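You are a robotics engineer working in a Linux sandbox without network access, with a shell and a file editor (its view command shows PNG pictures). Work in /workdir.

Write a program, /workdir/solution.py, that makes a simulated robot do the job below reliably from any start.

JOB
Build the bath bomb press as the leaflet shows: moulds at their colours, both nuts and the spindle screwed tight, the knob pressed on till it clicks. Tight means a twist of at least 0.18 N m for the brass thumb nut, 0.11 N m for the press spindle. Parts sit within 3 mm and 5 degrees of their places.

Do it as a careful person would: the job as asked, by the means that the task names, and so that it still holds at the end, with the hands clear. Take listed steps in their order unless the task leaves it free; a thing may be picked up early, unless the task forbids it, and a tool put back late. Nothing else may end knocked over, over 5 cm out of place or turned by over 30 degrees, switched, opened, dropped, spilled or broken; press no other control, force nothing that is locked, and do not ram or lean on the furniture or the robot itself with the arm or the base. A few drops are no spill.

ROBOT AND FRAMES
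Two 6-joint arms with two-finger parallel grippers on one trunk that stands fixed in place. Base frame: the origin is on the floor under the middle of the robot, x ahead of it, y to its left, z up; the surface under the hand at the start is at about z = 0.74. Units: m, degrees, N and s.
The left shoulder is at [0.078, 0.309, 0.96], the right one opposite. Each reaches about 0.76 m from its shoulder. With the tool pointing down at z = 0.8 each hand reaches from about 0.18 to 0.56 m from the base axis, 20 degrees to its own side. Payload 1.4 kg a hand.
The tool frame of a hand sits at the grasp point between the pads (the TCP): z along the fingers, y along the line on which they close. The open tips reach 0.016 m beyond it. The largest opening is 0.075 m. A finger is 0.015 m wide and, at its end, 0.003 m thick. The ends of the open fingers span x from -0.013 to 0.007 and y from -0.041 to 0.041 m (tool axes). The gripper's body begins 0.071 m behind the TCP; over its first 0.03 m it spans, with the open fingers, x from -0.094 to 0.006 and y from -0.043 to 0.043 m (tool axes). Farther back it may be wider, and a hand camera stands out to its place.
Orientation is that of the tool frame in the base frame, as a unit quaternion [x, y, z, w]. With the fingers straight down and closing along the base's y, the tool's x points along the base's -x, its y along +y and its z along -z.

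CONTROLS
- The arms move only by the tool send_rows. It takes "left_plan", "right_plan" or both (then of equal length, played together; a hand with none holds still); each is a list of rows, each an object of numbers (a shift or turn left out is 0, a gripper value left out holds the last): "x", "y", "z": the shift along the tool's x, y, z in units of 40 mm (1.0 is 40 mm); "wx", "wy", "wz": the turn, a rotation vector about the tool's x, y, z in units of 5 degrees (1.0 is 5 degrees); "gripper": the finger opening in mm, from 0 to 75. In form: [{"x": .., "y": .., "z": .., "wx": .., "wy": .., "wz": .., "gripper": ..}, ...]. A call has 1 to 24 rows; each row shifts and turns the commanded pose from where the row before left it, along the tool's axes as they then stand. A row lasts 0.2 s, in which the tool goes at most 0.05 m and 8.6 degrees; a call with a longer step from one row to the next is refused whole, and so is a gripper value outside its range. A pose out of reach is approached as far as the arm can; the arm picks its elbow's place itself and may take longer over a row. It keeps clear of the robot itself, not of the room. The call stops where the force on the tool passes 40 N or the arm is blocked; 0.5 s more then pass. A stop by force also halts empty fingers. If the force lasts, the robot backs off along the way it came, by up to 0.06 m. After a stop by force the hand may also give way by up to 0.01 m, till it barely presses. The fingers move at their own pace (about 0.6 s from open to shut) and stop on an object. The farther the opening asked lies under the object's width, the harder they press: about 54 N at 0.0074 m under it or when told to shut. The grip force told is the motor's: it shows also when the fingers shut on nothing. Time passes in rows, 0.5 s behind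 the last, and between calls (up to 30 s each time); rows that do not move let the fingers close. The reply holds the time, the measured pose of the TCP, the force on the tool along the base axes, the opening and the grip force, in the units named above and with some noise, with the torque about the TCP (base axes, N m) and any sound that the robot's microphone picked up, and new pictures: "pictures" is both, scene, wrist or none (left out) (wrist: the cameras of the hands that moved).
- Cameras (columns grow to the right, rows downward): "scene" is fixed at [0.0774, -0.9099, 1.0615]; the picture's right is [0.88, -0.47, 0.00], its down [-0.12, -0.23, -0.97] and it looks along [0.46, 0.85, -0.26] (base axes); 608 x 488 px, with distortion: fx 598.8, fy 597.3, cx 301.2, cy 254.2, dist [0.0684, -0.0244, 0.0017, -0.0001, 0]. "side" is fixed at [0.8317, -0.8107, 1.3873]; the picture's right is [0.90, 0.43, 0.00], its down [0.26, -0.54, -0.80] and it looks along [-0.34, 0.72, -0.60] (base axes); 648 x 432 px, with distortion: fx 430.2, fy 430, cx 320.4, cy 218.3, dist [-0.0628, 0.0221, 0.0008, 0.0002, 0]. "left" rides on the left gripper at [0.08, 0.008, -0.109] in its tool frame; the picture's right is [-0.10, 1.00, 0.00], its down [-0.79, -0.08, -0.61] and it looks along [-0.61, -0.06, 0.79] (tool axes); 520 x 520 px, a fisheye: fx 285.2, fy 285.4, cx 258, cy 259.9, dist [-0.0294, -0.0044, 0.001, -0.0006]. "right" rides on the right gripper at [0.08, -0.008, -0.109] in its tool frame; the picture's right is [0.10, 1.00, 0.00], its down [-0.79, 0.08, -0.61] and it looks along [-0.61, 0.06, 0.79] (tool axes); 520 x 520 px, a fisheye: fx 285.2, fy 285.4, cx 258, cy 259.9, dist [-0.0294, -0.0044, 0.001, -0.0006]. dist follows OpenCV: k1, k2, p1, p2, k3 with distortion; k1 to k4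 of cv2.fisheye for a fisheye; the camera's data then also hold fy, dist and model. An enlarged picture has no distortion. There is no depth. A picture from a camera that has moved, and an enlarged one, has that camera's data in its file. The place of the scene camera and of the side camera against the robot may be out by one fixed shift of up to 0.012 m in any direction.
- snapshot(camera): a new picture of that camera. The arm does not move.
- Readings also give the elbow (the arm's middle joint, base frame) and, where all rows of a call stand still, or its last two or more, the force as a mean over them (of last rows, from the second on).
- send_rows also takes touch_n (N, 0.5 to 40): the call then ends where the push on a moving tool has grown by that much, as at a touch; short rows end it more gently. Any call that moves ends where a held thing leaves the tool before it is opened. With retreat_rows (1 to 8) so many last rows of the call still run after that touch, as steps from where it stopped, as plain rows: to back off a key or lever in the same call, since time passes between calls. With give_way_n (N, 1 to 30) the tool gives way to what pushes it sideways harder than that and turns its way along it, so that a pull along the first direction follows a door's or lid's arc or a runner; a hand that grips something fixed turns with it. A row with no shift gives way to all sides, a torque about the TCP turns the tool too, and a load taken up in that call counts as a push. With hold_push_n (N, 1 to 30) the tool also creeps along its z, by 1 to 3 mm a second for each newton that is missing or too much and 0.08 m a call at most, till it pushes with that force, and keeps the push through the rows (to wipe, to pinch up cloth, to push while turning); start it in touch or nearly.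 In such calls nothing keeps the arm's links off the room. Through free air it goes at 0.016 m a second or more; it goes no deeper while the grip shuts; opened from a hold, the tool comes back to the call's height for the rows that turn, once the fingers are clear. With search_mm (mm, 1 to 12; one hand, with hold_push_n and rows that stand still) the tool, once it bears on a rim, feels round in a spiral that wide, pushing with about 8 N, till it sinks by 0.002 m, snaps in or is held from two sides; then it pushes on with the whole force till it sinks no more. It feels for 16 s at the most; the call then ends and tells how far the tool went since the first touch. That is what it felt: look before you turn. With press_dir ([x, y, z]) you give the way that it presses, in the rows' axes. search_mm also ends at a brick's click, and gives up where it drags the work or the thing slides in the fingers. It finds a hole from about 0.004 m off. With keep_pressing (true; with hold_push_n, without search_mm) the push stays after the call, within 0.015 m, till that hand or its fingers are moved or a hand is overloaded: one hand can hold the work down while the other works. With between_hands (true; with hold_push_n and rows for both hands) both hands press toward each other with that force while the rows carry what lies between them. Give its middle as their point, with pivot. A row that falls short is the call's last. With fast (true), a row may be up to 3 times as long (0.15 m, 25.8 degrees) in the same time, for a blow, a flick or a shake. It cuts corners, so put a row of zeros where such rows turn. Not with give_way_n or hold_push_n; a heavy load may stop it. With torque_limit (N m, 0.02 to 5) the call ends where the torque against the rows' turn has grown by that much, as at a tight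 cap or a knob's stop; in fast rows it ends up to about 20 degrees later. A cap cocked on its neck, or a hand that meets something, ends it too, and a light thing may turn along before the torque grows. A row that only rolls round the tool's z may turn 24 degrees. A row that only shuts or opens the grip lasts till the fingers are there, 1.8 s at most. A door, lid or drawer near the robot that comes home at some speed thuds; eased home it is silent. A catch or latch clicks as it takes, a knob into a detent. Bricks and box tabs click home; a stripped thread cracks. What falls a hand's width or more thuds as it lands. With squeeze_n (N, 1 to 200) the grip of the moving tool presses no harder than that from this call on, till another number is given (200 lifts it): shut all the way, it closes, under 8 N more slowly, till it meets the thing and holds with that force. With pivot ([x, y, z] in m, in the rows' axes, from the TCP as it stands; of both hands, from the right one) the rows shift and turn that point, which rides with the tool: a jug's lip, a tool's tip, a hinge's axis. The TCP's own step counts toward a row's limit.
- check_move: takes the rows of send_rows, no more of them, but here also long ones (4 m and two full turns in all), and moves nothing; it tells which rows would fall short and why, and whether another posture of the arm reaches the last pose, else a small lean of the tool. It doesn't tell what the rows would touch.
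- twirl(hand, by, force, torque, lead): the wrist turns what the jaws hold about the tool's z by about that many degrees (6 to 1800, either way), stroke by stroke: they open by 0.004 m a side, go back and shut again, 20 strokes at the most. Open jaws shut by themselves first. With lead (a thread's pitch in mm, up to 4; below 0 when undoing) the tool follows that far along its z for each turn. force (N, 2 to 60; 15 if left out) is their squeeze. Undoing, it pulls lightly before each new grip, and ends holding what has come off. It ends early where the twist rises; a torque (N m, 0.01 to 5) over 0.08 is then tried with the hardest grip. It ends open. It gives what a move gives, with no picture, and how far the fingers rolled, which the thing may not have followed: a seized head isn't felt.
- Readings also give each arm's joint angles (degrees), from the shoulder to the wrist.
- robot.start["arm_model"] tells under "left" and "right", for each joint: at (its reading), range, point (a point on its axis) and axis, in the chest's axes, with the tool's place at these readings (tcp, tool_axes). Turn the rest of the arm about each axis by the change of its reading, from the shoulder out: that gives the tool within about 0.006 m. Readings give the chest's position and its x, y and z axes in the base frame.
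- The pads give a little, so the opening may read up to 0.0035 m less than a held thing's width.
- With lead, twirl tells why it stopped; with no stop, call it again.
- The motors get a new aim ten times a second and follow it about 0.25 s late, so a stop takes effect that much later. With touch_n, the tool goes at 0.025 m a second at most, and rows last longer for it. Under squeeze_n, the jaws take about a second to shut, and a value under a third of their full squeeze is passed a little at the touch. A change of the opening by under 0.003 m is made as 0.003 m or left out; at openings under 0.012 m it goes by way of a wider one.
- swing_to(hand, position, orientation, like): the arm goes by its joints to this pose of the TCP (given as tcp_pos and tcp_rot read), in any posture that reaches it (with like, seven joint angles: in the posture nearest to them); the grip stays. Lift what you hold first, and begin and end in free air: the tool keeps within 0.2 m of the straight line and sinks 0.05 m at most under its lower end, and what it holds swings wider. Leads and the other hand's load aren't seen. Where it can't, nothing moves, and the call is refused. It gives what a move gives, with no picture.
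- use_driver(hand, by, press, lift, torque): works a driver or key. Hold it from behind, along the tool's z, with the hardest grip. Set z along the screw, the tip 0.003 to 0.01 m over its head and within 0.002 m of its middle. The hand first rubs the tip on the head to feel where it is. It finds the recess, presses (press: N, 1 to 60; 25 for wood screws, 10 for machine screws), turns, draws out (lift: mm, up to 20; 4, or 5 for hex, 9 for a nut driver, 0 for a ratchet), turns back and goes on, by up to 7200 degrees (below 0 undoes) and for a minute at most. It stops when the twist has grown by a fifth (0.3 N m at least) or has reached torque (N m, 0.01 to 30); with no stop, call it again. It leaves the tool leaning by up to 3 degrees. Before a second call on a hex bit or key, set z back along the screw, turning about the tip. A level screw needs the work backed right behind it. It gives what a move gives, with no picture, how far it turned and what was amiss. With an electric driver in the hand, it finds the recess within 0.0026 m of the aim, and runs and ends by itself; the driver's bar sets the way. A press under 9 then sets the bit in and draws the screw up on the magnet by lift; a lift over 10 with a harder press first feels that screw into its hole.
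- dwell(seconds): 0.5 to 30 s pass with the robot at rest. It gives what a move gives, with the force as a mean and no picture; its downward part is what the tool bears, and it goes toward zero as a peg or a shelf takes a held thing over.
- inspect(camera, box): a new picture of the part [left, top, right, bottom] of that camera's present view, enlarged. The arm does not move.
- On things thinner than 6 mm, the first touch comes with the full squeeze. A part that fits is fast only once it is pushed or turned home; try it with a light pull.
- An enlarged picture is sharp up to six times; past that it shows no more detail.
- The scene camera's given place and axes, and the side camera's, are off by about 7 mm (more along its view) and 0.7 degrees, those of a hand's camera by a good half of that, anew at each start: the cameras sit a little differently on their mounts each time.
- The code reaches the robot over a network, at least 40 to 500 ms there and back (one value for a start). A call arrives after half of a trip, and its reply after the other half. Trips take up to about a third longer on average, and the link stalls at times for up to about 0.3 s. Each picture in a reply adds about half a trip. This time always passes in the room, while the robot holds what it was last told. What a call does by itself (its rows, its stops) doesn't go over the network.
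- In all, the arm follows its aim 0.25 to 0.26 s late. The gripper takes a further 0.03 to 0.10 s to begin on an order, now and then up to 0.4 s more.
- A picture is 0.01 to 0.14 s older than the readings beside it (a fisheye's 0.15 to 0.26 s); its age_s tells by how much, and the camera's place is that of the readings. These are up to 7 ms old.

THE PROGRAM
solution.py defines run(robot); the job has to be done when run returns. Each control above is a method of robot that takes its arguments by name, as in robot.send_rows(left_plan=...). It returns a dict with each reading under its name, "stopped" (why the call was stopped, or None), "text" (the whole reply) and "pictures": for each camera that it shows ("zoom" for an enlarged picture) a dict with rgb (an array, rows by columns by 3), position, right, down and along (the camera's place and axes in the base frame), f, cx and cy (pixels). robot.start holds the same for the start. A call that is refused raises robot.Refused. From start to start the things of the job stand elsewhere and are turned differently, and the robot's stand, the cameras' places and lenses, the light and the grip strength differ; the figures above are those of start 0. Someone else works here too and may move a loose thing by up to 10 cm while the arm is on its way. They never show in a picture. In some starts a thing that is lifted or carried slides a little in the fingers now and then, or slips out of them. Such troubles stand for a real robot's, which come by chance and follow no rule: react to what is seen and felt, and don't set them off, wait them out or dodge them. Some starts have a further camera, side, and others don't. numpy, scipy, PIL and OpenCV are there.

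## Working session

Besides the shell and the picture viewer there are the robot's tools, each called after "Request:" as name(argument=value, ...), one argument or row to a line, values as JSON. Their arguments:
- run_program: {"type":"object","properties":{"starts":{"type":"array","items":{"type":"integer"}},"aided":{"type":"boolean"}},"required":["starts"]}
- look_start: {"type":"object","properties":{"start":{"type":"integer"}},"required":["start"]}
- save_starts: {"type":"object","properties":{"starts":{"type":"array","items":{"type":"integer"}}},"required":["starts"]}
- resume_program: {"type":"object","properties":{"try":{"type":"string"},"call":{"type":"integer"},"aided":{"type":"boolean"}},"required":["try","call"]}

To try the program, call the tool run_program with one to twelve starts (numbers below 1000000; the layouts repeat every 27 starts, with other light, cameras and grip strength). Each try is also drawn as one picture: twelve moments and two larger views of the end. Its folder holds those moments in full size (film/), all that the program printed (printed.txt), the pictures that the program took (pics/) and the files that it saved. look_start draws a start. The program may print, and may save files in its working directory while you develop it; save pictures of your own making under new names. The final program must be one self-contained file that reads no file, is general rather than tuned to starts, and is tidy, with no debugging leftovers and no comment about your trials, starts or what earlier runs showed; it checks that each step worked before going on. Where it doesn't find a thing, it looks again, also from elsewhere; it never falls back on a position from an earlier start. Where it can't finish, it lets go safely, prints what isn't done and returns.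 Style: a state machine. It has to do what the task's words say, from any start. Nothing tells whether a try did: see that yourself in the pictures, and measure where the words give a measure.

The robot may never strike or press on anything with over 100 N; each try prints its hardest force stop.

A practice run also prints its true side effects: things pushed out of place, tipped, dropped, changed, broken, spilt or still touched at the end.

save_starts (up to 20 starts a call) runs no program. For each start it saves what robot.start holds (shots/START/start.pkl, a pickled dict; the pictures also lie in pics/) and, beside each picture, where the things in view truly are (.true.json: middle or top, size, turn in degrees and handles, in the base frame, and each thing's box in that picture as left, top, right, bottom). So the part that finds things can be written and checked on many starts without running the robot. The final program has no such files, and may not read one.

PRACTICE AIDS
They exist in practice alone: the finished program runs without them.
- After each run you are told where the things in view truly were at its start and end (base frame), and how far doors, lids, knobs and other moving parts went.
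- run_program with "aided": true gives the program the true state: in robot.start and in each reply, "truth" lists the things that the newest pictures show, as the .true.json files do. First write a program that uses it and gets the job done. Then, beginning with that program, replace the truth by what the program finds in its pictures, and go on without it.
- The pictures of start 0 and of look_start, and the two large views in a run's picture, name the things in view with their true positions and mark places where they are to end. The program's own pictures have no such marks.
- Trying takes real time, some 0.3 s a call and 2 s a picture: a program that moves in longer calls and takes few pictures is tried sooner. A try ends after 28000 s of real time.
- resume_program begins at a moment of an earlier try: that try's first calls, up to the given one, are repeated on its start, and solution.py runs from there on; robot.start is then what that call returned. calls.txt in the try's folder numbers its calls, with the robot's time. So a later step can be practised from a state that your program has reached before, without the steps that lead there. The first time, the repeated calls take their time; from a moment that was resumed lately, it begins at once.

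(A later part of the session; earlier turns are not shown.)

View /workdir/v/b.png

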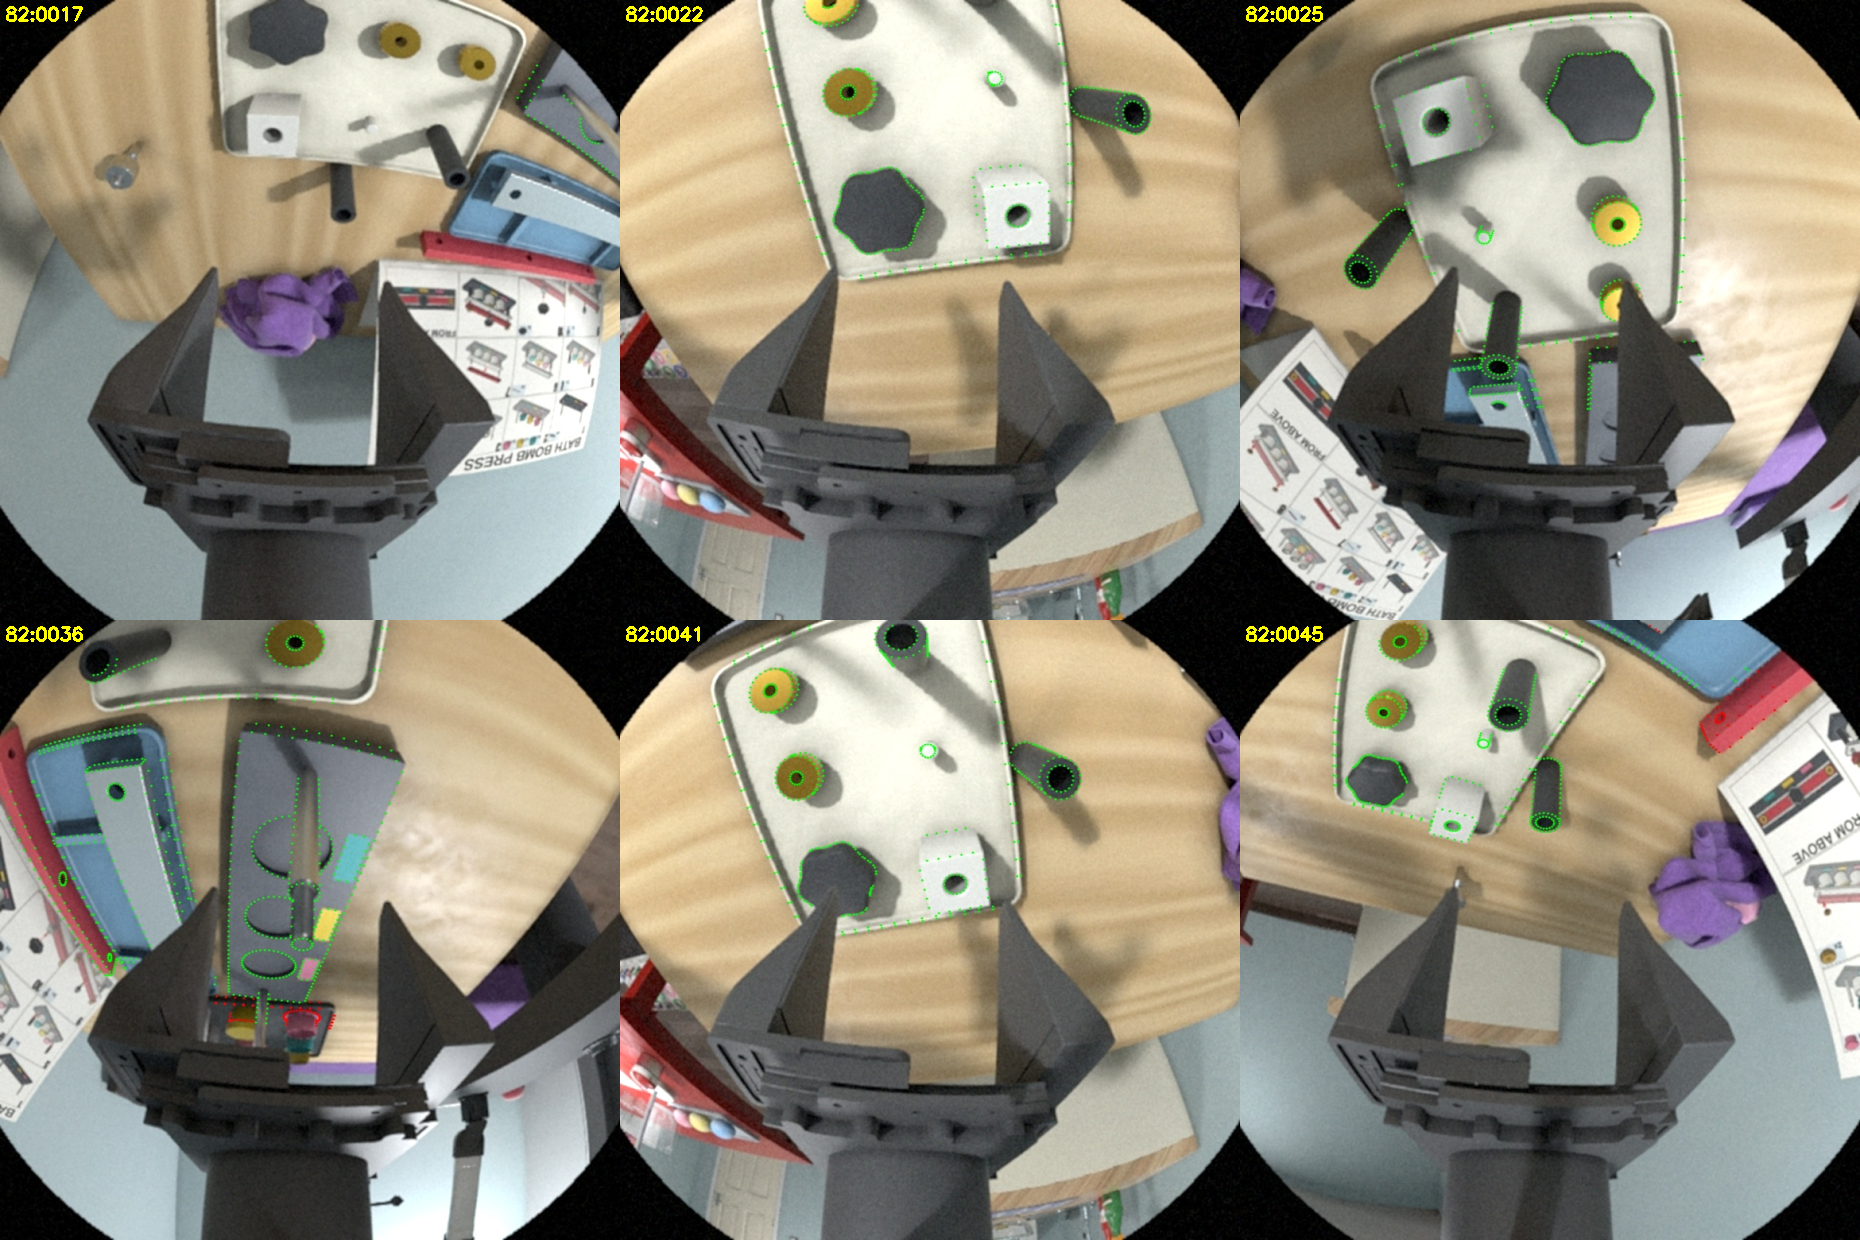

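View /workdir/runs/028_start100/film.png

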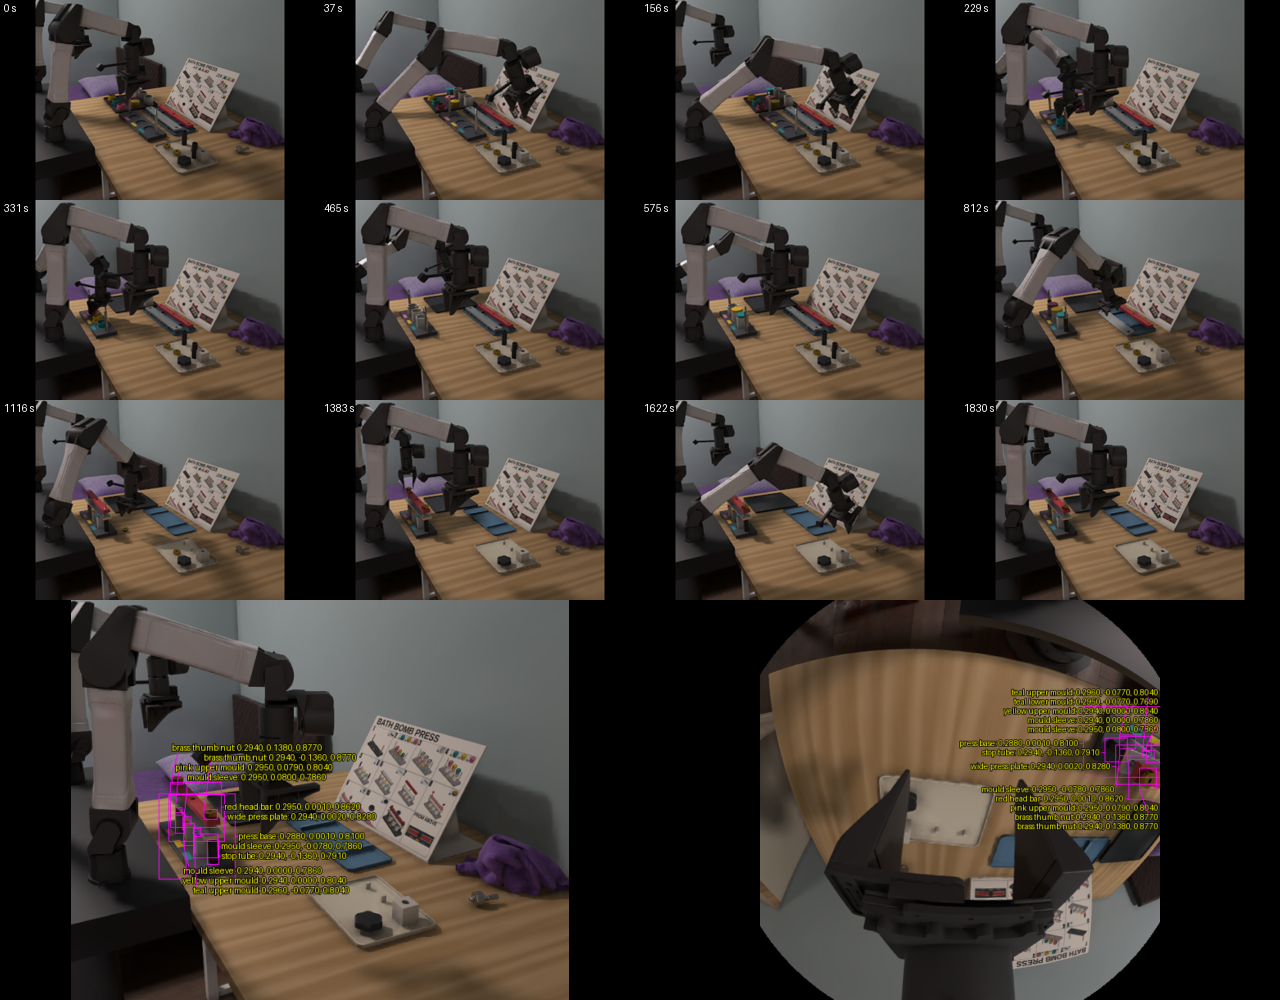

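```bash
cd /workdir; cat src/p5_plan.py
```

```text
# ---------------------------------------------------------------- planning

FAR = 30 * MM
APPROACH = 50 * MM
TIPS = 15.5 * MM
# Where the pads may take a round part: their height on it, how far ahead of the TCP, and its width there.
GRIPS = {'lower': [(21, 5.5, 43.8), (2.5, 10.5, 54)], 'upper': [(30.5, 10.5, 54), (9, 5.5, 43.8)],
         'sleeve': [(41, 4.5, 54.8)], 'tube': [(56.5, 9, 21)], 'nut': [(10.5, 11.5, 29)],
         'spindle': [(46, 9.5, 28)], 'knob': [(17, 9.5, 55)]}


class Trouble(Exception):
    """Something has not gone as planned."""


class Room:
    """What a hand must keep clear of: the table, and the things and hands that are not left out."""

    def __init__(self, world, *left_out):
        placed = [(thing.pose(), thing.shape) for thing in world.things
                  if thing not in left_out and thing.parent not in set(left_out) & set(world.arms)]
        placed += [(arm.pose(), BERTH) for arm in world.arms if arm not in left_out]
        clouds = [carry(place, shape.cloud) for place, shape in placed]
        self.solids = [(inverse(place), shape) for place, shape in placed]
        self.cloud = np.vstack([np.zeros((0, 3)), *clouds])
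        self.low = np.reshape([cloud.min(0) for cloud in clouds], (-1, 3)) - FAR
        self.high = np.reshape([cloud.max(0) for cloud in clouds], (-1, 3)) + FAR

    def gaps(self, place, shape, floor=TABLE):
        """Points on or near a shape at this place, and how much room there is at each."""
        own = carry(place, shape.cloud)
        gaps = np.minimum(own[:, 2] - floor, FAR)
        for k in np.flatnonzero(((own.max(0) > self.low) & (own.min(0) < self.high)).all(1)):
            near = ((own > self.low[k]) & (own < self.high[k])).all(1)
            local, other = self.solids[k]
            gaps[near] = np.minimum(gaps[near], other.gap(carry(local, own[near])))
        others = self.cloud[((self.cloud > own.min(0) - FAR) & (self.cloud < own.max(0) + FAR)).all(1)]
        return np.vstack([own, others]), np.append(gaps, shape.gap(carry(inverse(place), others)))

    def clear(self, place, shape):
        """Whether a part at this place would lie on the bare table, well away from all else."""
        return self.gaps(shift(-5 * MM * Z) @ place, shape, floor=-1)[1].min() > 25 * MM

    def headway(self, place, shape):
        """How far to lift a part, so that it comes free though the arm sags."""
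        rises = (rise for rise in np.arange(15, 135, 5) * MM if self.gaps(shift(rise * Z) @ place, shape)[1].min() > 6 * MM)
        return next(rises, 15 * MM) + 30 * MM * shape.mass

    def margin(self, tool, hand):
        """The hand's room, as a multiple of how far each part of it may stray."""
        points, gaps = self.gaps(tool, hand)
        return (gaps / straying(points - tool[:3, 3])).min()

    def gap(self, arm, q, opening):
        """The least room round the hand and its load."""
        tool = arm.pose(q)
        movers = [(tool, hand_shape(opening))] + ([(tool @ arm.held.local, arm.held.shape)] if arm.held else [])
        return min(self.gaps(*mover)[1].min() for mover in movers)


def straying(levers):
    return 2.5 * MM + 0.05 * np.minimum(norm(levers), 0.12)


def backed(tool, distance):
    return tool @ shift(-distance * Z)


def outward(arm, place):
    """The heading from an arm's shoulder to a place, in that place's frame."""
    return bearing(place[:3, :3].T @ (place[:3, 3] - arm.points[0]))


def drawn_in(arm, tool, q):
    """The joints for a pose that is drawn toward the shoulder as far as needed; q if none will do."""
    inward = unit((arm.points[0] - tool[:3, 3]) * (1, 1, 0))
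    tries = (arm.solve(shift(pull * inward) @ tool, q) for pull in np.arange(0, 0.25, 0.01))
    return next((found for found in tries if found is not None), q)


def raised(arm, q, height):
    tool = arm.pose(q)
    return q if tool[2, 3] >= height else drawn_in(arm, shift((height - tool[2, 3]) * Z) @ tool, q)


def between(arm, a, b, share):
    """The joints part of the way from a to b, with the tool's height and tilt changed in proportion."""
    q = a + share * (b - a)
    tool, mean = arm.pose(q), (1 - share) * arm.pose(a)[2] + share * arm.pose(b)[2]
    righted = tool @ pose(turn(np.cross(unit(mean[:3]), tool[2, :3])))
    return drawn_in(arm, shift((mean[3] - tool[2, 3]) * Z) @ righted, q)


def route(room, arm, goal, opening):
    """A way to the goal that is as low as leaves enough room."""
    ends = np.array([room.gap(arm, q, opening) - 2 * MM for q in (arm.q, goal)])
    best = -np.inf, None
    for height in (0, 0.82, 0.86, 0.9, 0.94, 0.97, 1.0, 1.04):
        corners, way, spare = [arm.q, raised(arm, arm.q, height), raised(arm, goal, height), goal], [], 0
        for leg, (a, b) in enumerate(itertools.pairwise(corners)):
            length = arm.spaced([a, b], np.zeros(1))[1]
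            for share in np.linspace(0, 1, 2 + int(length / (20 * MM)))[1:-1]:
                way.append(between(arm, a, b, share))
                need = (ends[0], min(ends + 0.3 * length * np.array([share, 1 - share])) if not height else FAR, ends[1])
                spare = min(spare, room.gap(arm, way[-1], opening) - min(need[leg], 22 * MM))
            way.append(b)
        if spare > best[0] + 2 * MM:
            best = spare, way
        if spare == 0:
            break
    note('  route', arm.side, round(max(arm.pose(q)[2, 3] for q in best[1]), 3), round(best[0] / MM, 1))  # dev
    return best[1]


def vantages(world, arm, point, nearest):
    """Tool poses that give a hand's camera a free view of a point from above, each from a new side."""
    room, camera, choices, eyes = Room(world, arm), arm.camera.local, [], []
    solids = [(local, hand_shape(40 * MM) if shape is BERTH else shape) for local, shape in room.solids]
    screens = [(local, shape) for local, shape in solids if shape.gap(carry(local, point[None]))[0] > 3 * MM]
    for distance, heading, tilt, across, down in itertools.product(
            nearest + np.array([0, 0.04, 0.09, 0.15]), range(-90, 91, 30), (-15, 0, 15, 30), (-0.5, 0, 0.5), (-0.7, -0.3)):
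        axes = aimed(outward(arm, shift(point)) + heading * DEG, tilt * DEG)
        ray = axes @ camera[:3, :3] @ unit(np.array([across, down, 1]))
        cost = distance + 0.2 * (1 + ray[2]) + 0.02 * norm([across, down]) + 1e-4 * abs(heading)
        choices.append((cost, point - distance * ray, axes))
    for _, eye, axes in sorted(choices, key=FIRST):
        tool = pose(axes, eye - axes @ camera[:3, 3])
        q = None if any(norm(eye - other) < 0.4 * nearest for other in eyes) else arm.solve(tool)
        if q is not None and arm.ease(q) > 4 * DEG and room.gap(arm, q, 75 * MM) > 25 * MM and not any(
                shape.hides(carry(local, point[None]), carry(local, eye), 2 * MM)[0] for local, shape in screens):
            eyes.append(eye)
            yield tool


@dataclass(eq=False)
class Hold:
    """A way to hold a part: the tool's pose in the part's frame, and the part's width between the pads.

    The fingers come to it wider by spare. Only a square hold will do to fit the part.
    """
    tool: np.ndarray
    width: float
    cost: float = 0.0
    square: bool = True
    spare: float = 12 * MM

    def opening(self):
        return min(self.width + self.spare, 75 * MM)


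def gripping(height, ahead, tilt):
    return shift(height * MM * Z) @ pose(aimed(0, tilt * DEG)) @ shift(-ahead * MM * Z)


def round_holds(name):
    shape, most = SHAPES[name], 90 if SHAPES[name].reversible else 180
    for rank, (height, ahead, width) in enumerate(next(GRIPS[word] for word in name.split() if word in GRIPS)):
        hand = hand_shape((width + 3) * MM)
        for tilt, short in itertools.product(range(most, -most - 1, -5), (0, 3)):
            tool = gripping(height, ahead + short, tilt)
            if min(shape.gap(carry(tool, hand.cloud)).min(), hand.gap(carry(inverse(tool), shape.cloud)).min()) > 0:
                yield Hold(tool, width * MM, 0.01 * abs(tilt) + 0.1 * short + 0.3 * rank, name != 'nut' or not tilt)


def slab_holds(name):
    """Holds across a slab, by its width or by its thickness; bite is how far the tips pass its edge."""
    shape = SHAPES[name]
    wide, _, thick = np.ptp(shape.cloud, axis=0)
    middle = itertools.product([0], range(-30, 21, 10), range(-40, 41, 5), (13, 9, 7, 5))
    aside = itertools.product((-32, -18, 18, 32), (-30, -10, 10), range(-40, 41, 5), (11, 7, 5))
    for (side, width, height), (along, tilt, lean, bite) in itertools.product(
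            ((0, wide, thick), (90, thick, wide)), itertools.chain(middle, aside)):
        depth, sine, cosine = min(height / 2, 7 * MM), abs(np.sin(lean * DEG)), np.cos(lean * DEG)
        frame = shift(shape.middle) @ pose(turn(side * DEG * Y)) @ shift((0, along * MM, height / 2 - depth))
        reach = width / 2 * sine - depth * cosine + bite * MM - TIPS
        cost = 0.01 * abs(tilt + 8) + 0.02 * (abs(lean) + abs(along)) + 0.2 * abs(9 - bite) + 0.005 * side
        yield Hold(frame @ pose(aimed(-90 * DEG, tilt * DEG, lean * DEG)) @ shift(reach * Z), width, cost,
                   not (side or lean or along), 12 * MM + max(width * (cosine - 1) + 2 * depth * sine, 0))


@lru_cache
def holds_of(name):
    """The ways to hold a part, cheapest first."""
    return sorted((round_holds if SHAPES[name].round else slab_holds)(name), key=lambda hold: hold.cost)


def flips_of(shape):
    return [pose(), shift(shape.middle) @ pose(turn(np.pi * Y)) @ shift(-shape.middle)][:1 + shape.reversible]


def turns_of(shape, place):
    """The turns of a part about its axis that make no odds to it; a round part's first one leaves its y level."""
    if shape.round:
        return [yawed(bearing(place[2]) + angle * DEG) for angle in range(0, 360, 15)]
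    return [pose(), yawed(np.pi)]


def best_turn(room, arm, place, hold, rise, turns, roll=0.0, insist=0.07, least=0.2):
    """The turn of a hold about a part's axis that leaves most room to come, and to go straight up by rise.

    Gives its worth and the turn, which is None if none is worth least. It prefers the wrist near roll.
    """
    hand, choices, best = hand_shape(hold.opening()), [], (-np.inf, -1.0, None)
    for spin in turns:
        tool = place @ spin @ hold.tool
        if tool[2, 2] < -0.3 and carry(tool, hand.cloud)[:, 2].min() > TABLE + 3 * MM * least:
            column, q, worth = [tool, backed(tool, APPROACH), shift(rise * Z) @ tool], None, 2.5
            for each in column:
                q = arm.solve(each, q)
                if q is None:
                    break
                worth = min(worth, (arm.ease(q) / DEG - 3) / 4)
            else:
                choices.append((insist * abs(arm.roll(q) - roll), worth, column, spin))
    for penalty, worth, column, spin in sorted(choices, key=lambda choice: choice[0] - choice[1]):
        for each in column:
            if worth > max(least, best[0] + penalty):
                worth = min(worth, room.margin(each, hand))
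        if worth > max(least, best[0] + penalty):
            best = worth - penalty, worth, spin
    return best[1:]


def releases(name, hold, fall=12 * MM):
    """For each firm stance the best way to let a part go into it, if need be tipped or from a small height.

    Gives the cost, and the part's pose over the origin as it is let go and at rest.
    """
    shape, hand = SHAPES[name], hand_shape(hold.opening()).cloud
    level = yawed(np.pi / 2 - bearing(hold.tool[:, 1])) if shape.round else pose()
    for rest, feet in stances(name):
        tippings, ways = np.arctan2(feet, carry(rest, shape.centre)[2]), []
        for side, share, spin in itertools.product((0, 1), (0, 0.25, 0.5, 0.75), (level, yawed(np.pi) @ level)):
            tipped = shift(feet[side] * X) @ pose(turn(share * tippings[side] * Y)) @ shift(-feet[side] * X) @ rest @ spin
            tool = tipped @ hold.tool
            drop = max((0.8 * straying(hand) - carry(tool, hand)[:, 2]).max(), 0)
            if drop < fall and tool[2, 2] < -0.3 and abs(tippings).min() > 9 * DEG:
                ways.append((2 * (1 - rest[2, 2]) + share + 0.1 * drop / MM, shift(drop * Z) @ tipped, rest @ spin))
        if ways:
            yield min(ways, key=FIRST)


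@dataclass
class Pick:
    """A hand and its hold on a part, which is first flipped and then spun."""
    worth: float
    arm: Arm
    hold: Hold
    flip: np.ndarray = None
    spin: np.ndarray = None


class Planner:
    """Works out which hand should take a part, how, and whether by way of a spot on the table."""

    def __init__(self, world, part, seat, rise):
        self.arms, self.part, self.shape, self.seat, self.rise = world.arms, part, part.shape, seat, rise
        self.room = Room(world, part, *world.arms)
        self.at_seat = lru_cache(None)(self.worth_at_seat)

    def worth_at_seat(self, arm, hold):
        """A nut needs room for a whole stroke."""
        if not hold.square:
            return -1
        needs = [turns_of(self.shape, self.seat)]
        if self.part.name == 'nut':
            needs = [[yawed(outward(arm, self.seat) + angle * DEG)] for angle in (-90, 0, 90)]
        return min(best_turn(self.room, arm, self.seat, hold, self.rise, turns)[0] for turns in needs)

    def picks(self, place, rise, **wishes):
        for hold, arm, flip in itertools.product(holds_of(self.part.name), self.arms, flips_of(self.shape)):
            worth, spin = best_turn(self.room, arm, place @ flip, hold, rise, turns_of(self.shape, place @ flip), **wishes)
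            if spin is not None:
                yield Pick(min(worth, 1.5) - hold.cost, arm, hold, flip, spin)

    def plan(self, **wishes):
        """The best pick, and whether it serves to put the part straight on its seat."""
        place, picks, best = self.part.pose(), [], (-np.inf, None)
        for least in 0.2, -0.5:
            for pick in self.picks(place, self.room.headway(place, self.shape), least=least, **wishes):
                if 1.5 - pick.hold.cost < best[0] + 0.01:
                    break
                picks.append(pick)
                there = self.at_seat(pick.arm, pick.hold)
                if there > 0.6:
                    best = max(best, (min(pick.worth, there - pick.hold.cost), pick), key=FIRST)
            if picks:
                return (best[1], True) if best[1] else (self.staging(picks)[0], False)
        raise Trouble(f'the {self.part.name} is out of reach')

    @cached_property
    def free_spots(self):
        spots = grid(np.arange(0.26, 0.56, 0.02), np.arange(-0.5, 0.31 - self.shape.radius, 0.02), [TABLE])
        return spots[[self.room.clear(shift(spot), self.shape) for spot in spots]]

    def spots(self, giver):
        """Some free spots within easy reach of this hand and of one that can fit the part."""
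        spots = self.free_spots
        strains = {arm: abs(norm((spots - arm.points[0])[:, :2]) - 0.36) for arm in self.arms}
        takers = [arm for arm in self.arms if any(self.at_seat(arm, hold) > 0.6 for hold in holds_of(self.part.name)[:4])]
        costs = np.maximum(strains[giver], np.min([strains[arm] for arm in takers or self.arms], 0))
        costs += 0.3 * norm(spots - self.seat[:3, 3])
        return spots[peaks(spots, 1 / (0.1 + costs), 50 * MM, 6, 0)] if len(spots) else spots

    def handy(self, place):
        """Whether a part could be taken from this pose to its seat, or to a more upright stance."""
        return any(self.at_seat(pick.arm, pick.hold) > 0.6
                   or any(rest[2, 2] > place[2, 2] + 0.3 for _, _, rest in releases(self.part.name, pick.hold))
                   for pick in self.picks(place, 20 * MM, least=0.8))

    def staging(self, picks):
        """The pick by which to set the part down where it is handier, with its poses as it is let go and at rest."""
        yaws = [yawed(angle * DEG) for angle in range(0, 360, 30 if self.shape.round else 180)]
        for fussy, fall in (True, 12 * MM), (False, 60 * MM):
            options = [(cost - pick.worth, pick, tipped, rest)
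                       for pick in picks for cost, tipped, rest in releases(self.part.name, pick.hold, fall)]
            for _, pick, tipped, rest in sorted(options, key=FIRST)[:40]:
                hold = replace(pick.hold, tool=tipped @ pick.hold.tool)
                for spot in self.spots(pick.arm):
                    untried = yaws
                    for _ in range(1 if rest[2, 2] > 0.99 else 4):
                        _, yaw = best_turn(self.room, pick.arm, shift(spot), hold, 30 * MM, untried, least=0.5)
                        if yaw is not None and (not fussy or self.handy(shift(spot) @ yaw @ rest)):
                            return pick, shift(spot) @ yaw @ tipped, shift(spot) @ yaw @ rest
                        untried = [] if yaw is None else [other for other in untried if other is not yaw]
        raise Trouble(f'there is nowhere to set down the {self.part.name}')
```

```bash
cd /workdir; cat src/p3_arm.py src/p6_rig.py; cat rp.py t51.py
```

```text
# ---------------------------------------------------------------- arms

JOINTS = [0, 1, 3, 4, 5, 6]
LINK_MASS = np.array([0, 1.4, 1.0, 0.45, 0.4, 0.7])
FLEX = np.array([0, 0.04, 0.2, 0.4, 1.5, 0]) * DEG
FRICTION = np.array([0.11, 0.25, 0.21, 0.18, 0.13, 0.13]) * DEG
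TRUNK = np.array([0.172, 0, 0.88])  # its upper front edge
MID_REACH = np.array([0.42, 0, -0.01])  # from the shoulder; the readings are true there


class Arm:
    """One arm: its joints as read and as commanded, and where its tool truly is.

    errors holds joint offsets, link flex per N m, drift with posture, and the stand's twist.
    """

    def __init__(self, start, side):
        model, chest = start['arm_model'][side], np.array(start['chest position'])
        self.side = side
        self.rest = np.radians(model['at'])[JOINTS]
        self.limits = np.radians(model['range'])[JOINTS]
        self.points = np.array(model['point'])[JOINTS] + chest
        self.axes = unit(np.array(model['axis'])[JOINTS])
        self.skews = np.array([skew(axis) for axis in self.axes])
        self.rest_tool = pose(Rotation.from_matrix(np.transpose(model['tool_axes'])).as_matrix(),
                              np.array(model['tcp']) + chest)
        self.errors = np.concatenate([np.zeros(6), FLEX, np.zeros(12)])
        self.held = None
        self.read(start)
        self.seen_from = self.q
        self.relax()

    def relax(self):
        """Takes the command to lie where the arm is."""
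        self.aim, self.goal, self.sense = self.q, self.q, np.zeros(6)

    def read(self, reply):
        self.reading = pose(Rotation.from_quat(reply[self.side + '_tcp_rot']).as_matrix(),
                            reply[self.side + '_tcp_pos'])
        self.q = self.joints_for(self.reading, np.radians(reply[self.side + '_joint angles'])[JOINTS],
                                 margin=-0.2)[0]
        self.opening = reply[self.side + '_grip_width']
        self.twist, self.push = reply[self.side + '_ft_torque'][2], reply[self.side + '_contact_force'][2]

    def empty(self):
        return self.opening < 4 * MM

    def chain(self, q):
        """The tool's pose and each joint's axis and place at these angles."""
        angle = (q - self.rest)[:, None, None]
        links = np.tile(np.eye(4), (6, 1, 1))
        links[:, :3, :3] += np.sin(angle) * self.skews + (1 - np.cos(angle)) * self.skews @ self.skews
        links[:, :3, 3] = self.points - np.einsum('jab,jb->ja', links[:, :3, :3], self.points)
        for j in range(1, 6):
            links[j] = links[j - 1] @ links[j]
        axes = np.einsum('jab,jb->ja', links[:, :3, :3], self.axes)
        points = np.einsum('jab,jb->ja', links[:, :3, :3], self.points) + links[:, :3, 3]
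        return links[5] @ self.rest_tool, axes, points

    def weight_torques(self, q):
        tool, axes, points = self.chain(q)
        middles = np.vstack([(points[:4] + points[1:5]) / 2, points[5], carry(tool, np.array([-0.04, 0, -0.1]))])
        load = self.held.shape.mass if self.held else 0.0
        mass = np.cumsum(LINK_MASS[::-1])[::-1] + load
        moment = np.cumsum((LINK_MASS[:, None] * middles)[::-1], 0)[::-1] + load * tool[:3, 3]
        lever = moment - mass[:, None] * points
        return 9.81 * (axes[:, 1] * lever[:, 0] - axes[:, 0] * lever[:, 1])

    def bend(self, q):
        return self.errors[:6] + self.errors[6:12] * self.weight_torques(q) + self.errors[12:18]

    def pose(self, q=None):
        q = self.q if q is None else q
        return from_twist(self.errors[18:]) @ self.chain(q + self.bend(q))[0]

    def screws(self, q):
        _, axes, points = self.chain(q)
        return np.hstack([np.cross(points, axes), axes]).T

    def jacobian(self, size):
        screws = adjoint(from_twist(self.errors[18:])) @ self.screws(self.q + self.bend(self.q))
        result = np.zeros((6, size))
        result[:, self.block] = np.hstack([screws, screws * self.weight_torques(self.q), screws, np.eye(6)])
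        return result

    def nudge(self, step):
        self.errors += step

    def joints_for(self, target, q, margin=3 * DEG):
        """Joint angles that put the unbent arm's tool at target, and how far they miss it."""
        for _ in range(30):
            tool, axes, points = self.chain(q)
            miss = np.concatenate([target[:3, 3] - tool[:3, 3], 0.2 * to_twist(target @ inverse(tool))[3:]])
            if norm(miss) < 2e-5:
                break
            slope = np.hstack([np.cross(axes, tool[:3, 3] - points), 0.2 * axes]).T
            step = slope.T @ np.linalg.solve(slope @ slope.T + (1e-6 + 0.02 * miss @ miss) * np.eye(6), miss)
            q = np.clip(q + step * min(1, 0.5 / abs(step).max()), self.limits[:, 0] + margin, self.limits[:, 1] - margin)
        return q, norm(miss)

    def solve(self, target, q=None):
        """Readings at which the tool is truly at target; None if that is out of easy reach."""
        target = inverse(from_twist(self.errors[18:])) @ target
        wrist = carry(target @ inverse(self.rest_tool), self.points[5])
        if norm(wrist - self.points[1]) > 0.6:
            return None
        bent, miss = self.joints_for(target, self.rest if q is None else q, margin=-5 * DEG)
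        q = bent - self.bend(bent - self.errors[:6])
        return q if miss < 0.1 * MM and self.ease(q) > 0 else None

    def roll(self, q):
        """The last joint's angle, counted the way that screws go in."""
        return q[5] * np.sign(self.axes[5] @ self.rest_tool[:3, 2])

    def ease(self, q):
        """How far the joints, read and true, are from their limits and from a stretched elbow, and the hand from the trunk."""
        both = np.array([q, q + self.errors[:6] + np.linalg.solve(self.screws(q), self.errors[18:])])
        hand = carry(self.chain(q)[0], hand_shape(60 * MM).cloud)
        trunk = min((hand - TRUNK)[:, ::2].max(1).min(), hand[:, 0].min() - 0.03, norm((hand - self.points[0])[:, :2]).min() - 0.1)
        return min((both - self.limits[:, 0]).min() - 2 * DEG, (self.limits[:, 1] - both).min() - 2 * DEG,
                   (both[:, 2] - np.array([30, 18]) * DEG).min(), trunk / (2 * MM) * DEG)

    def strain(self):
        """How much farther the tool is from its command than friction and its load account for."""
        load = self.held.shape.mass if self.held else 0.0
        return norm((self.chain(self.aim)[0] - self.reading)[:3, 3]) - (15 + 45 * load) * MM

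    def rows(self, path):
        """Rows that take the joints through these angles, one row each.

        The command (aim) runs ahead of each joint (goal) by its friction, the way that it turns (sense).
        """
        rows, before = [], self.chain(self.aim)[0]
        for q in path:
            sense = np.clip(self.sense + (q - self.goal) / (0.04 * DEG), -1, 1)
            self.aim = self.aim + q - self.goal + FRICTION * (sense - self.sense)
            self.goal, self.sense, after = q, sense, self.chain(self.aim)[0]
            step = to_twist(inverse(before) @ after) / spread(40, 5)
            rows.append(dict(zip(('x', 'y', 'z', 'wx', 'wy', 'wz'), step.tolist())))
            before = after
        return rows

    def lengths(self, path):
        """How far the tool goes on each leg of a path, turns counted in."""
        tools = [self.chain(q)[0] for q in path]
        steps = np.array([to_twist(inverse(a) @ b) for a, b in itertools.pairwise(tools)])
        return np.maximum(norm(steps[:, :3]), 0.33 * norm(steps[:, 3:]))

    def spaced(self, corners, shares):
        """The joints at these shares of a path's length, and that length."""
        path = np.vstack([np.linspace(a, b, 2 + int(abs(b - a).max() / (8 * DEG))) for a, b in itertools.pairwise(corners)])
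        marks = np.append(0, np.cumsum(self.lengths(path) + 1e-7))
        return np.column_stack([np.interp(shares * marks[-1], marks, joint) for joint in path.T]), marks[-1]


# ---------------------------------------------------------------- moving and looking

# How far things may shift unseen: in the fingers, on the table, and as they are let go.
SLIP = spread((2, 0.3, 3), (1, 5, 1))
NUDGE = spread((4, 4, 0.3), (0.3, 0.3, 2))
SETTLE = spread((3, 3, 2), 3)


class Rig:
    """The robot, and what it has learnt of itself and of the things."""

    def __init__(self, robot):
        self.robot, self.world = robot, World(robot.start)
        self.left, self.right = self.arms = self.world.arms
        self.watched, self.heard = {}, ''

    def other(self, arm):
        return self.right if arm is self.left else self.left

    def nearest(self, point):
        return min(self.arms, key=lambda arm: norm(point - arm.points[0]))

    def call(self, control, **arguments):
        try:
            reply = getattr(self.robot, control)(**arguments)
        except self.robot.Refused as refusal:
            raise Trouble(str(refusal)) from refusal
        self.heard += str(reply.get('heard') or '')
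        for arm in self.arms:
            if arm.side + '_tcp_pos' in reply:
                arm.read(reply)
        return reply

    def send(self, plans, **options):
        """Sends rows for one or both arms; gives why they were stopped, if they were."""
        for first in range(0, max(map(len, plans.values())), 24):
            rows = {arm.side + '_plan': plan[first:first + 24] for arm, plan in plans.items()}
            reply = self.call('send_rows', **rows, **options)
            stopped = reply['stopped'] or next((key for key in reply if 'out of reach' in key), None)
            if stopped:
                note('  stopped:', stopped)  # dev
                for arm in plans:
                    arm.relax()
                return stopped
        return None

    def glide(self, ways, pace, opening=None, free=True, **options):
        """Takes arms through joint angles, starting and ending gently, at up to pace metres a row.

        Where an arm ends in free air, its next move is reckoned from where it has got to.
        Gives whether a torque limit ended the move.
        """
        length = max(arm.spaced([arm.goal, *way], np.zeros(1))[1] for arm, way in ways.items())
        ramp = min(1 + pace / (12 * MM), 2 if options.get('fast') else 5)
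        for count in itertools.count(1):
            speeds = np.minimum(np.minimum(np.arange(count) + 1, count - np.arange(count)) / ramp, 1)
            if speeds.sum() * pace >= length:
                break
        shares, first = speeds.cumsum() / speeds.sum(), [] if opening is None else [{'gripper': opening / MM}]
        settling = [{}] * (1 if options.get('fast') else min(1 + int(length / (50 * MM)), 5))
        plans = {arm: first + arm.rows(arm.spaced([arm.goal, *way], shares)[0]) + settling for arm, way in ways.items()}
        stopped = self.send(plans, **options)
        if any(arm.held and arm.empty() for arm in ways):
            raise Trouble('a part has slipped out of the fingers')
        if stopped and not ('torque_limit' in options and 'torque' in stopped):
            raise Trouble(stopped)
        for arm in ways if free else ():
            if arm.strain() > 0:
                self.go_slack(arm)
                arm.relax()
                raise Trouble(f'the {arm.side} hand is held up')
            arm.goal = arm.q
        return bool(stopped)

    def ease_off(self, arm):
        """Takes the command back to where the arm is, so that it no longer pushes."""
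        self.glide({arm: [arm.q]}, 8 * MM, free=False)

    def go_slack(self, arm):
        """Also takes back what the command had in hand to bear a load."""
        arm.goal = arm.aim
        self.ease_off(arm)

    def joints(self, arm, tool, near):
        q = arm.solve(tool, near)
        q = arm.solve(tool) if q is None else q
        if q is None:
            raise Trouble('a pose is out of reach')
        return q

    def travel(self, arm, tool, opening=None):
        """Takes a hand to a pose, over whatever is in the way."""
        way = route(Room(self.world, arm), arm, self.joints(arm, tool, arm.q), max(arm.opening, opening or 0))
        self.glide({arm: way}, 42 * MM, opening)

    def line(self, arm, tool):
        """The joints that take the tool straight to a pose."""
        start, way = arm.pose(arm.goal), [arm.goal]
        move = to_twist(inverse(start) @ tool)
        for share in np.linspace(0, 1, 2 + int(norm(move[:3]) / (10 * MM)))[1:]:
            way.append(self.joints(arm, start @ from_twist(share * move), way[-1]))
        return way[1:]

    def slide(self, arm, tool, pace=10 * MM, free=True):
        self.glide({arm: self.line(arm, tool)}, pace, free=free)

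    def rise(self, arm, height):
        way = [arm.q]
        for step in np.linspace(0, height, 2 + int(height / (10 * MM)))[1:]:
            way.append(raised(arm, way[-1], arm.pose()[2, 3] + step))
        self.glide({arm: way}, 12 * MM)

    def grip(self, arms, opening):
        self.send({arm: [{'gripper': opening / MM}] for arm in arms}, squeeze_n=200)

    def look(self, arm):
        view = View(self.call('snapshot', camera=arm.side)['pictures'][arm.side])
        self.world.absorb(view, arm, self.watched | {each.held: SLIP for each in self.arms if each.held})
        shown(self, view)  # dev
        return view

    def take(self, arm, part, width):
        """Shuts the fingers on a part, which they centre and square up."""
        self.grip([arm], 0)
        note('  took', part.name, round(arm.opening / MM, 1))  # dev
        if abs(arm.opening - width) > 6.5 * MM or arm.empty():
            raise Trouble(f'the fingers missed the {part.name}')
        arm.held = part
        self.world.hand_over(part, arm)
        flat = width < 20 * MM
        axes = np.array([Z] if part.shape.round else [X, Y] if flat else [Y])
        points = part.shape.middle + 15 * MM * np.vstack([axes, -axes])
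        self.world.loosen(part, spread((0.5, 3, 0.5), (30 if flat else 3, 1, 0 if part.shape.round else 3)))
        for _ in range(2):
            across = np.tile(part.local[1, :3], (len(points), 1))
            slope = np.hstack([across, np.cross(points, across)]) / (0.2 * MM)
            self.world.learn(part, arm, part.local, slope.T @ slope, -slope.T @ carry(part.local, points)[:, 1] / (0.2 * MM))

    def disown(self, arm, onto):
        """Takes the part in the fingers to be borne by something else from now on."""
        if arm.held:
            self.world.hand_over(arm.held, onto)
            self.world.loosen(arm.held, spread((1, 1, 2), (1.5, 1.5, 0.5)))
            arm.held = None

    def let_go(self, arm, onto):
        """Opens the fingers and draws them off the part."""
        self.disown(arm, onto)
        self.grip([arm], min(arm.opening + 12 * MM, 75 * MM))
        arm.goal = arm.q
        self.glide({arm: [drawn_in(arm, backed(arm.pose(), distance * MM), arm.q) for distance in (10, 20, 32)]}, 14 * MM)
import lib
from lib import *
from tools import *
class End(Exception): pass
class Replay:
    class Refused(Exception): pass
    def __init__(s,L,n,end): s.L=L; s.n=n; s.end=end; s.start=L[0][2]
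    def __getattr__(s,name):
        def f(**k):
            if s.n>=s.end: raise End
            s.n+=1; m,kk,r=s.L[s.n]
            if m!=name or k.get('camera')!=kk.get('camera'): raise End('diverged at %d: %s %s'%(s.n,name,m))
            return r
        return f
def at(run,n,end=10**6,L=None):
    run=run.replace(':','_start'); L=L or load(run)
    if n==0: J=Job(Replay(L,0,end)); return J,J.survey
    f=max(f for f in glob.glob('runs/%s/st/*.pkl'%run) if int(f[-8:-4])<=n); J,state=restore(f); J.robot=Replay(L,int(f[-8:-4]),end)
    for a in J.arms: a.hand.shape=hand_shape(a.opening)
    return J,state
def go(J,state,until=None):
    try:
        while state and not(until and until(J,state)):
            try: state=state()
            except Trouble as e: lib.note('TROUBLE',e); state=J.recover
    except End as e:
        if e.args: print(e)
    return state
def looks(run,a,b,pick=lambda J,v:True):
    """re-absorbs each logged picture from the checkpoints; yields job, view"""
    run=run.replace(':','_start'); L=load(run); got=[]; keep=lib.shown,lib.note; lib.note=lambda *a:None
    cps=sorted(int(f[-8:-4]) for f in glob.glob('runs/%s/st/*.pkl'%run))
    for c,d in zip(cps,cps[1:]):
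        if a<=c<b and c:
            J,state=at(run,c,d,L)
            def sh(rig,v):
                v.eye=v.arm.camera.pose(); v.n=J.robot.n; v.things=[(t.name,t.pose(),t.fit,t is v.arm.held) for t in J.world.things]; v.charts={}; v.side=v.arm.side; got.append(v)
            lib.shown=sh; go(J,state)
    lib.shown,lib.note=keep; return got
from rp import *
import sys
run,n=sys.argv[1].rsplit(':',1); J,state=at(run,int(n)); lib.note=lambda *a:None
state=go(J,state,lambda J,s:s.__name__=="plan")
P=J.planner(); place=J.part.pose(); rise=P.room.headway(place,P.shape); print(place.round(3),rise,[(t.pose()[:3,3]) /MM for t in J.known('blue tray')],J.right.errors[:6]/DEG,J.right.errors[18:]/spread(1,1))
res=[]
middle = itertools.product([0], range(-30, 21, 10), range(-40, 41, 5), (13, 9, 7, 5))
aside = itertools.product((-32, -18, 18, 32), (-30, -10, 10), range(-40, 41, 5), (11, 7, 5))
names=list(itertools.product((0,90),list(itertools.chain(middle,aside))))
for nm,hold in zip(names,slab_holds(J.part.name)):
    for arm in J.arms:
        for spin in turns_of(P.shape,place):
            tool=place@spin@hold.tool
            if tool[2,2]>-0.3: continue
            q=None;w=[]
            for each in (tool,backed(tool,APPROACH),shift(rise*Z)@tool):
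                q=arm.solve(each,q)
                if q is None: break
                w.append((arm.ease(q)/DEG-3)/4)
            else:
                m=P.room.margin(tool,hand_shape(hold.opening())); res.append((min(min(w),m),min(w),m,hold.cost,arm.side,nm,spin[0,0]))
for r in sorted(res,key=lambda r:-r[0])[:25]: print(np.round(r[:4],2),*r[4:])
```

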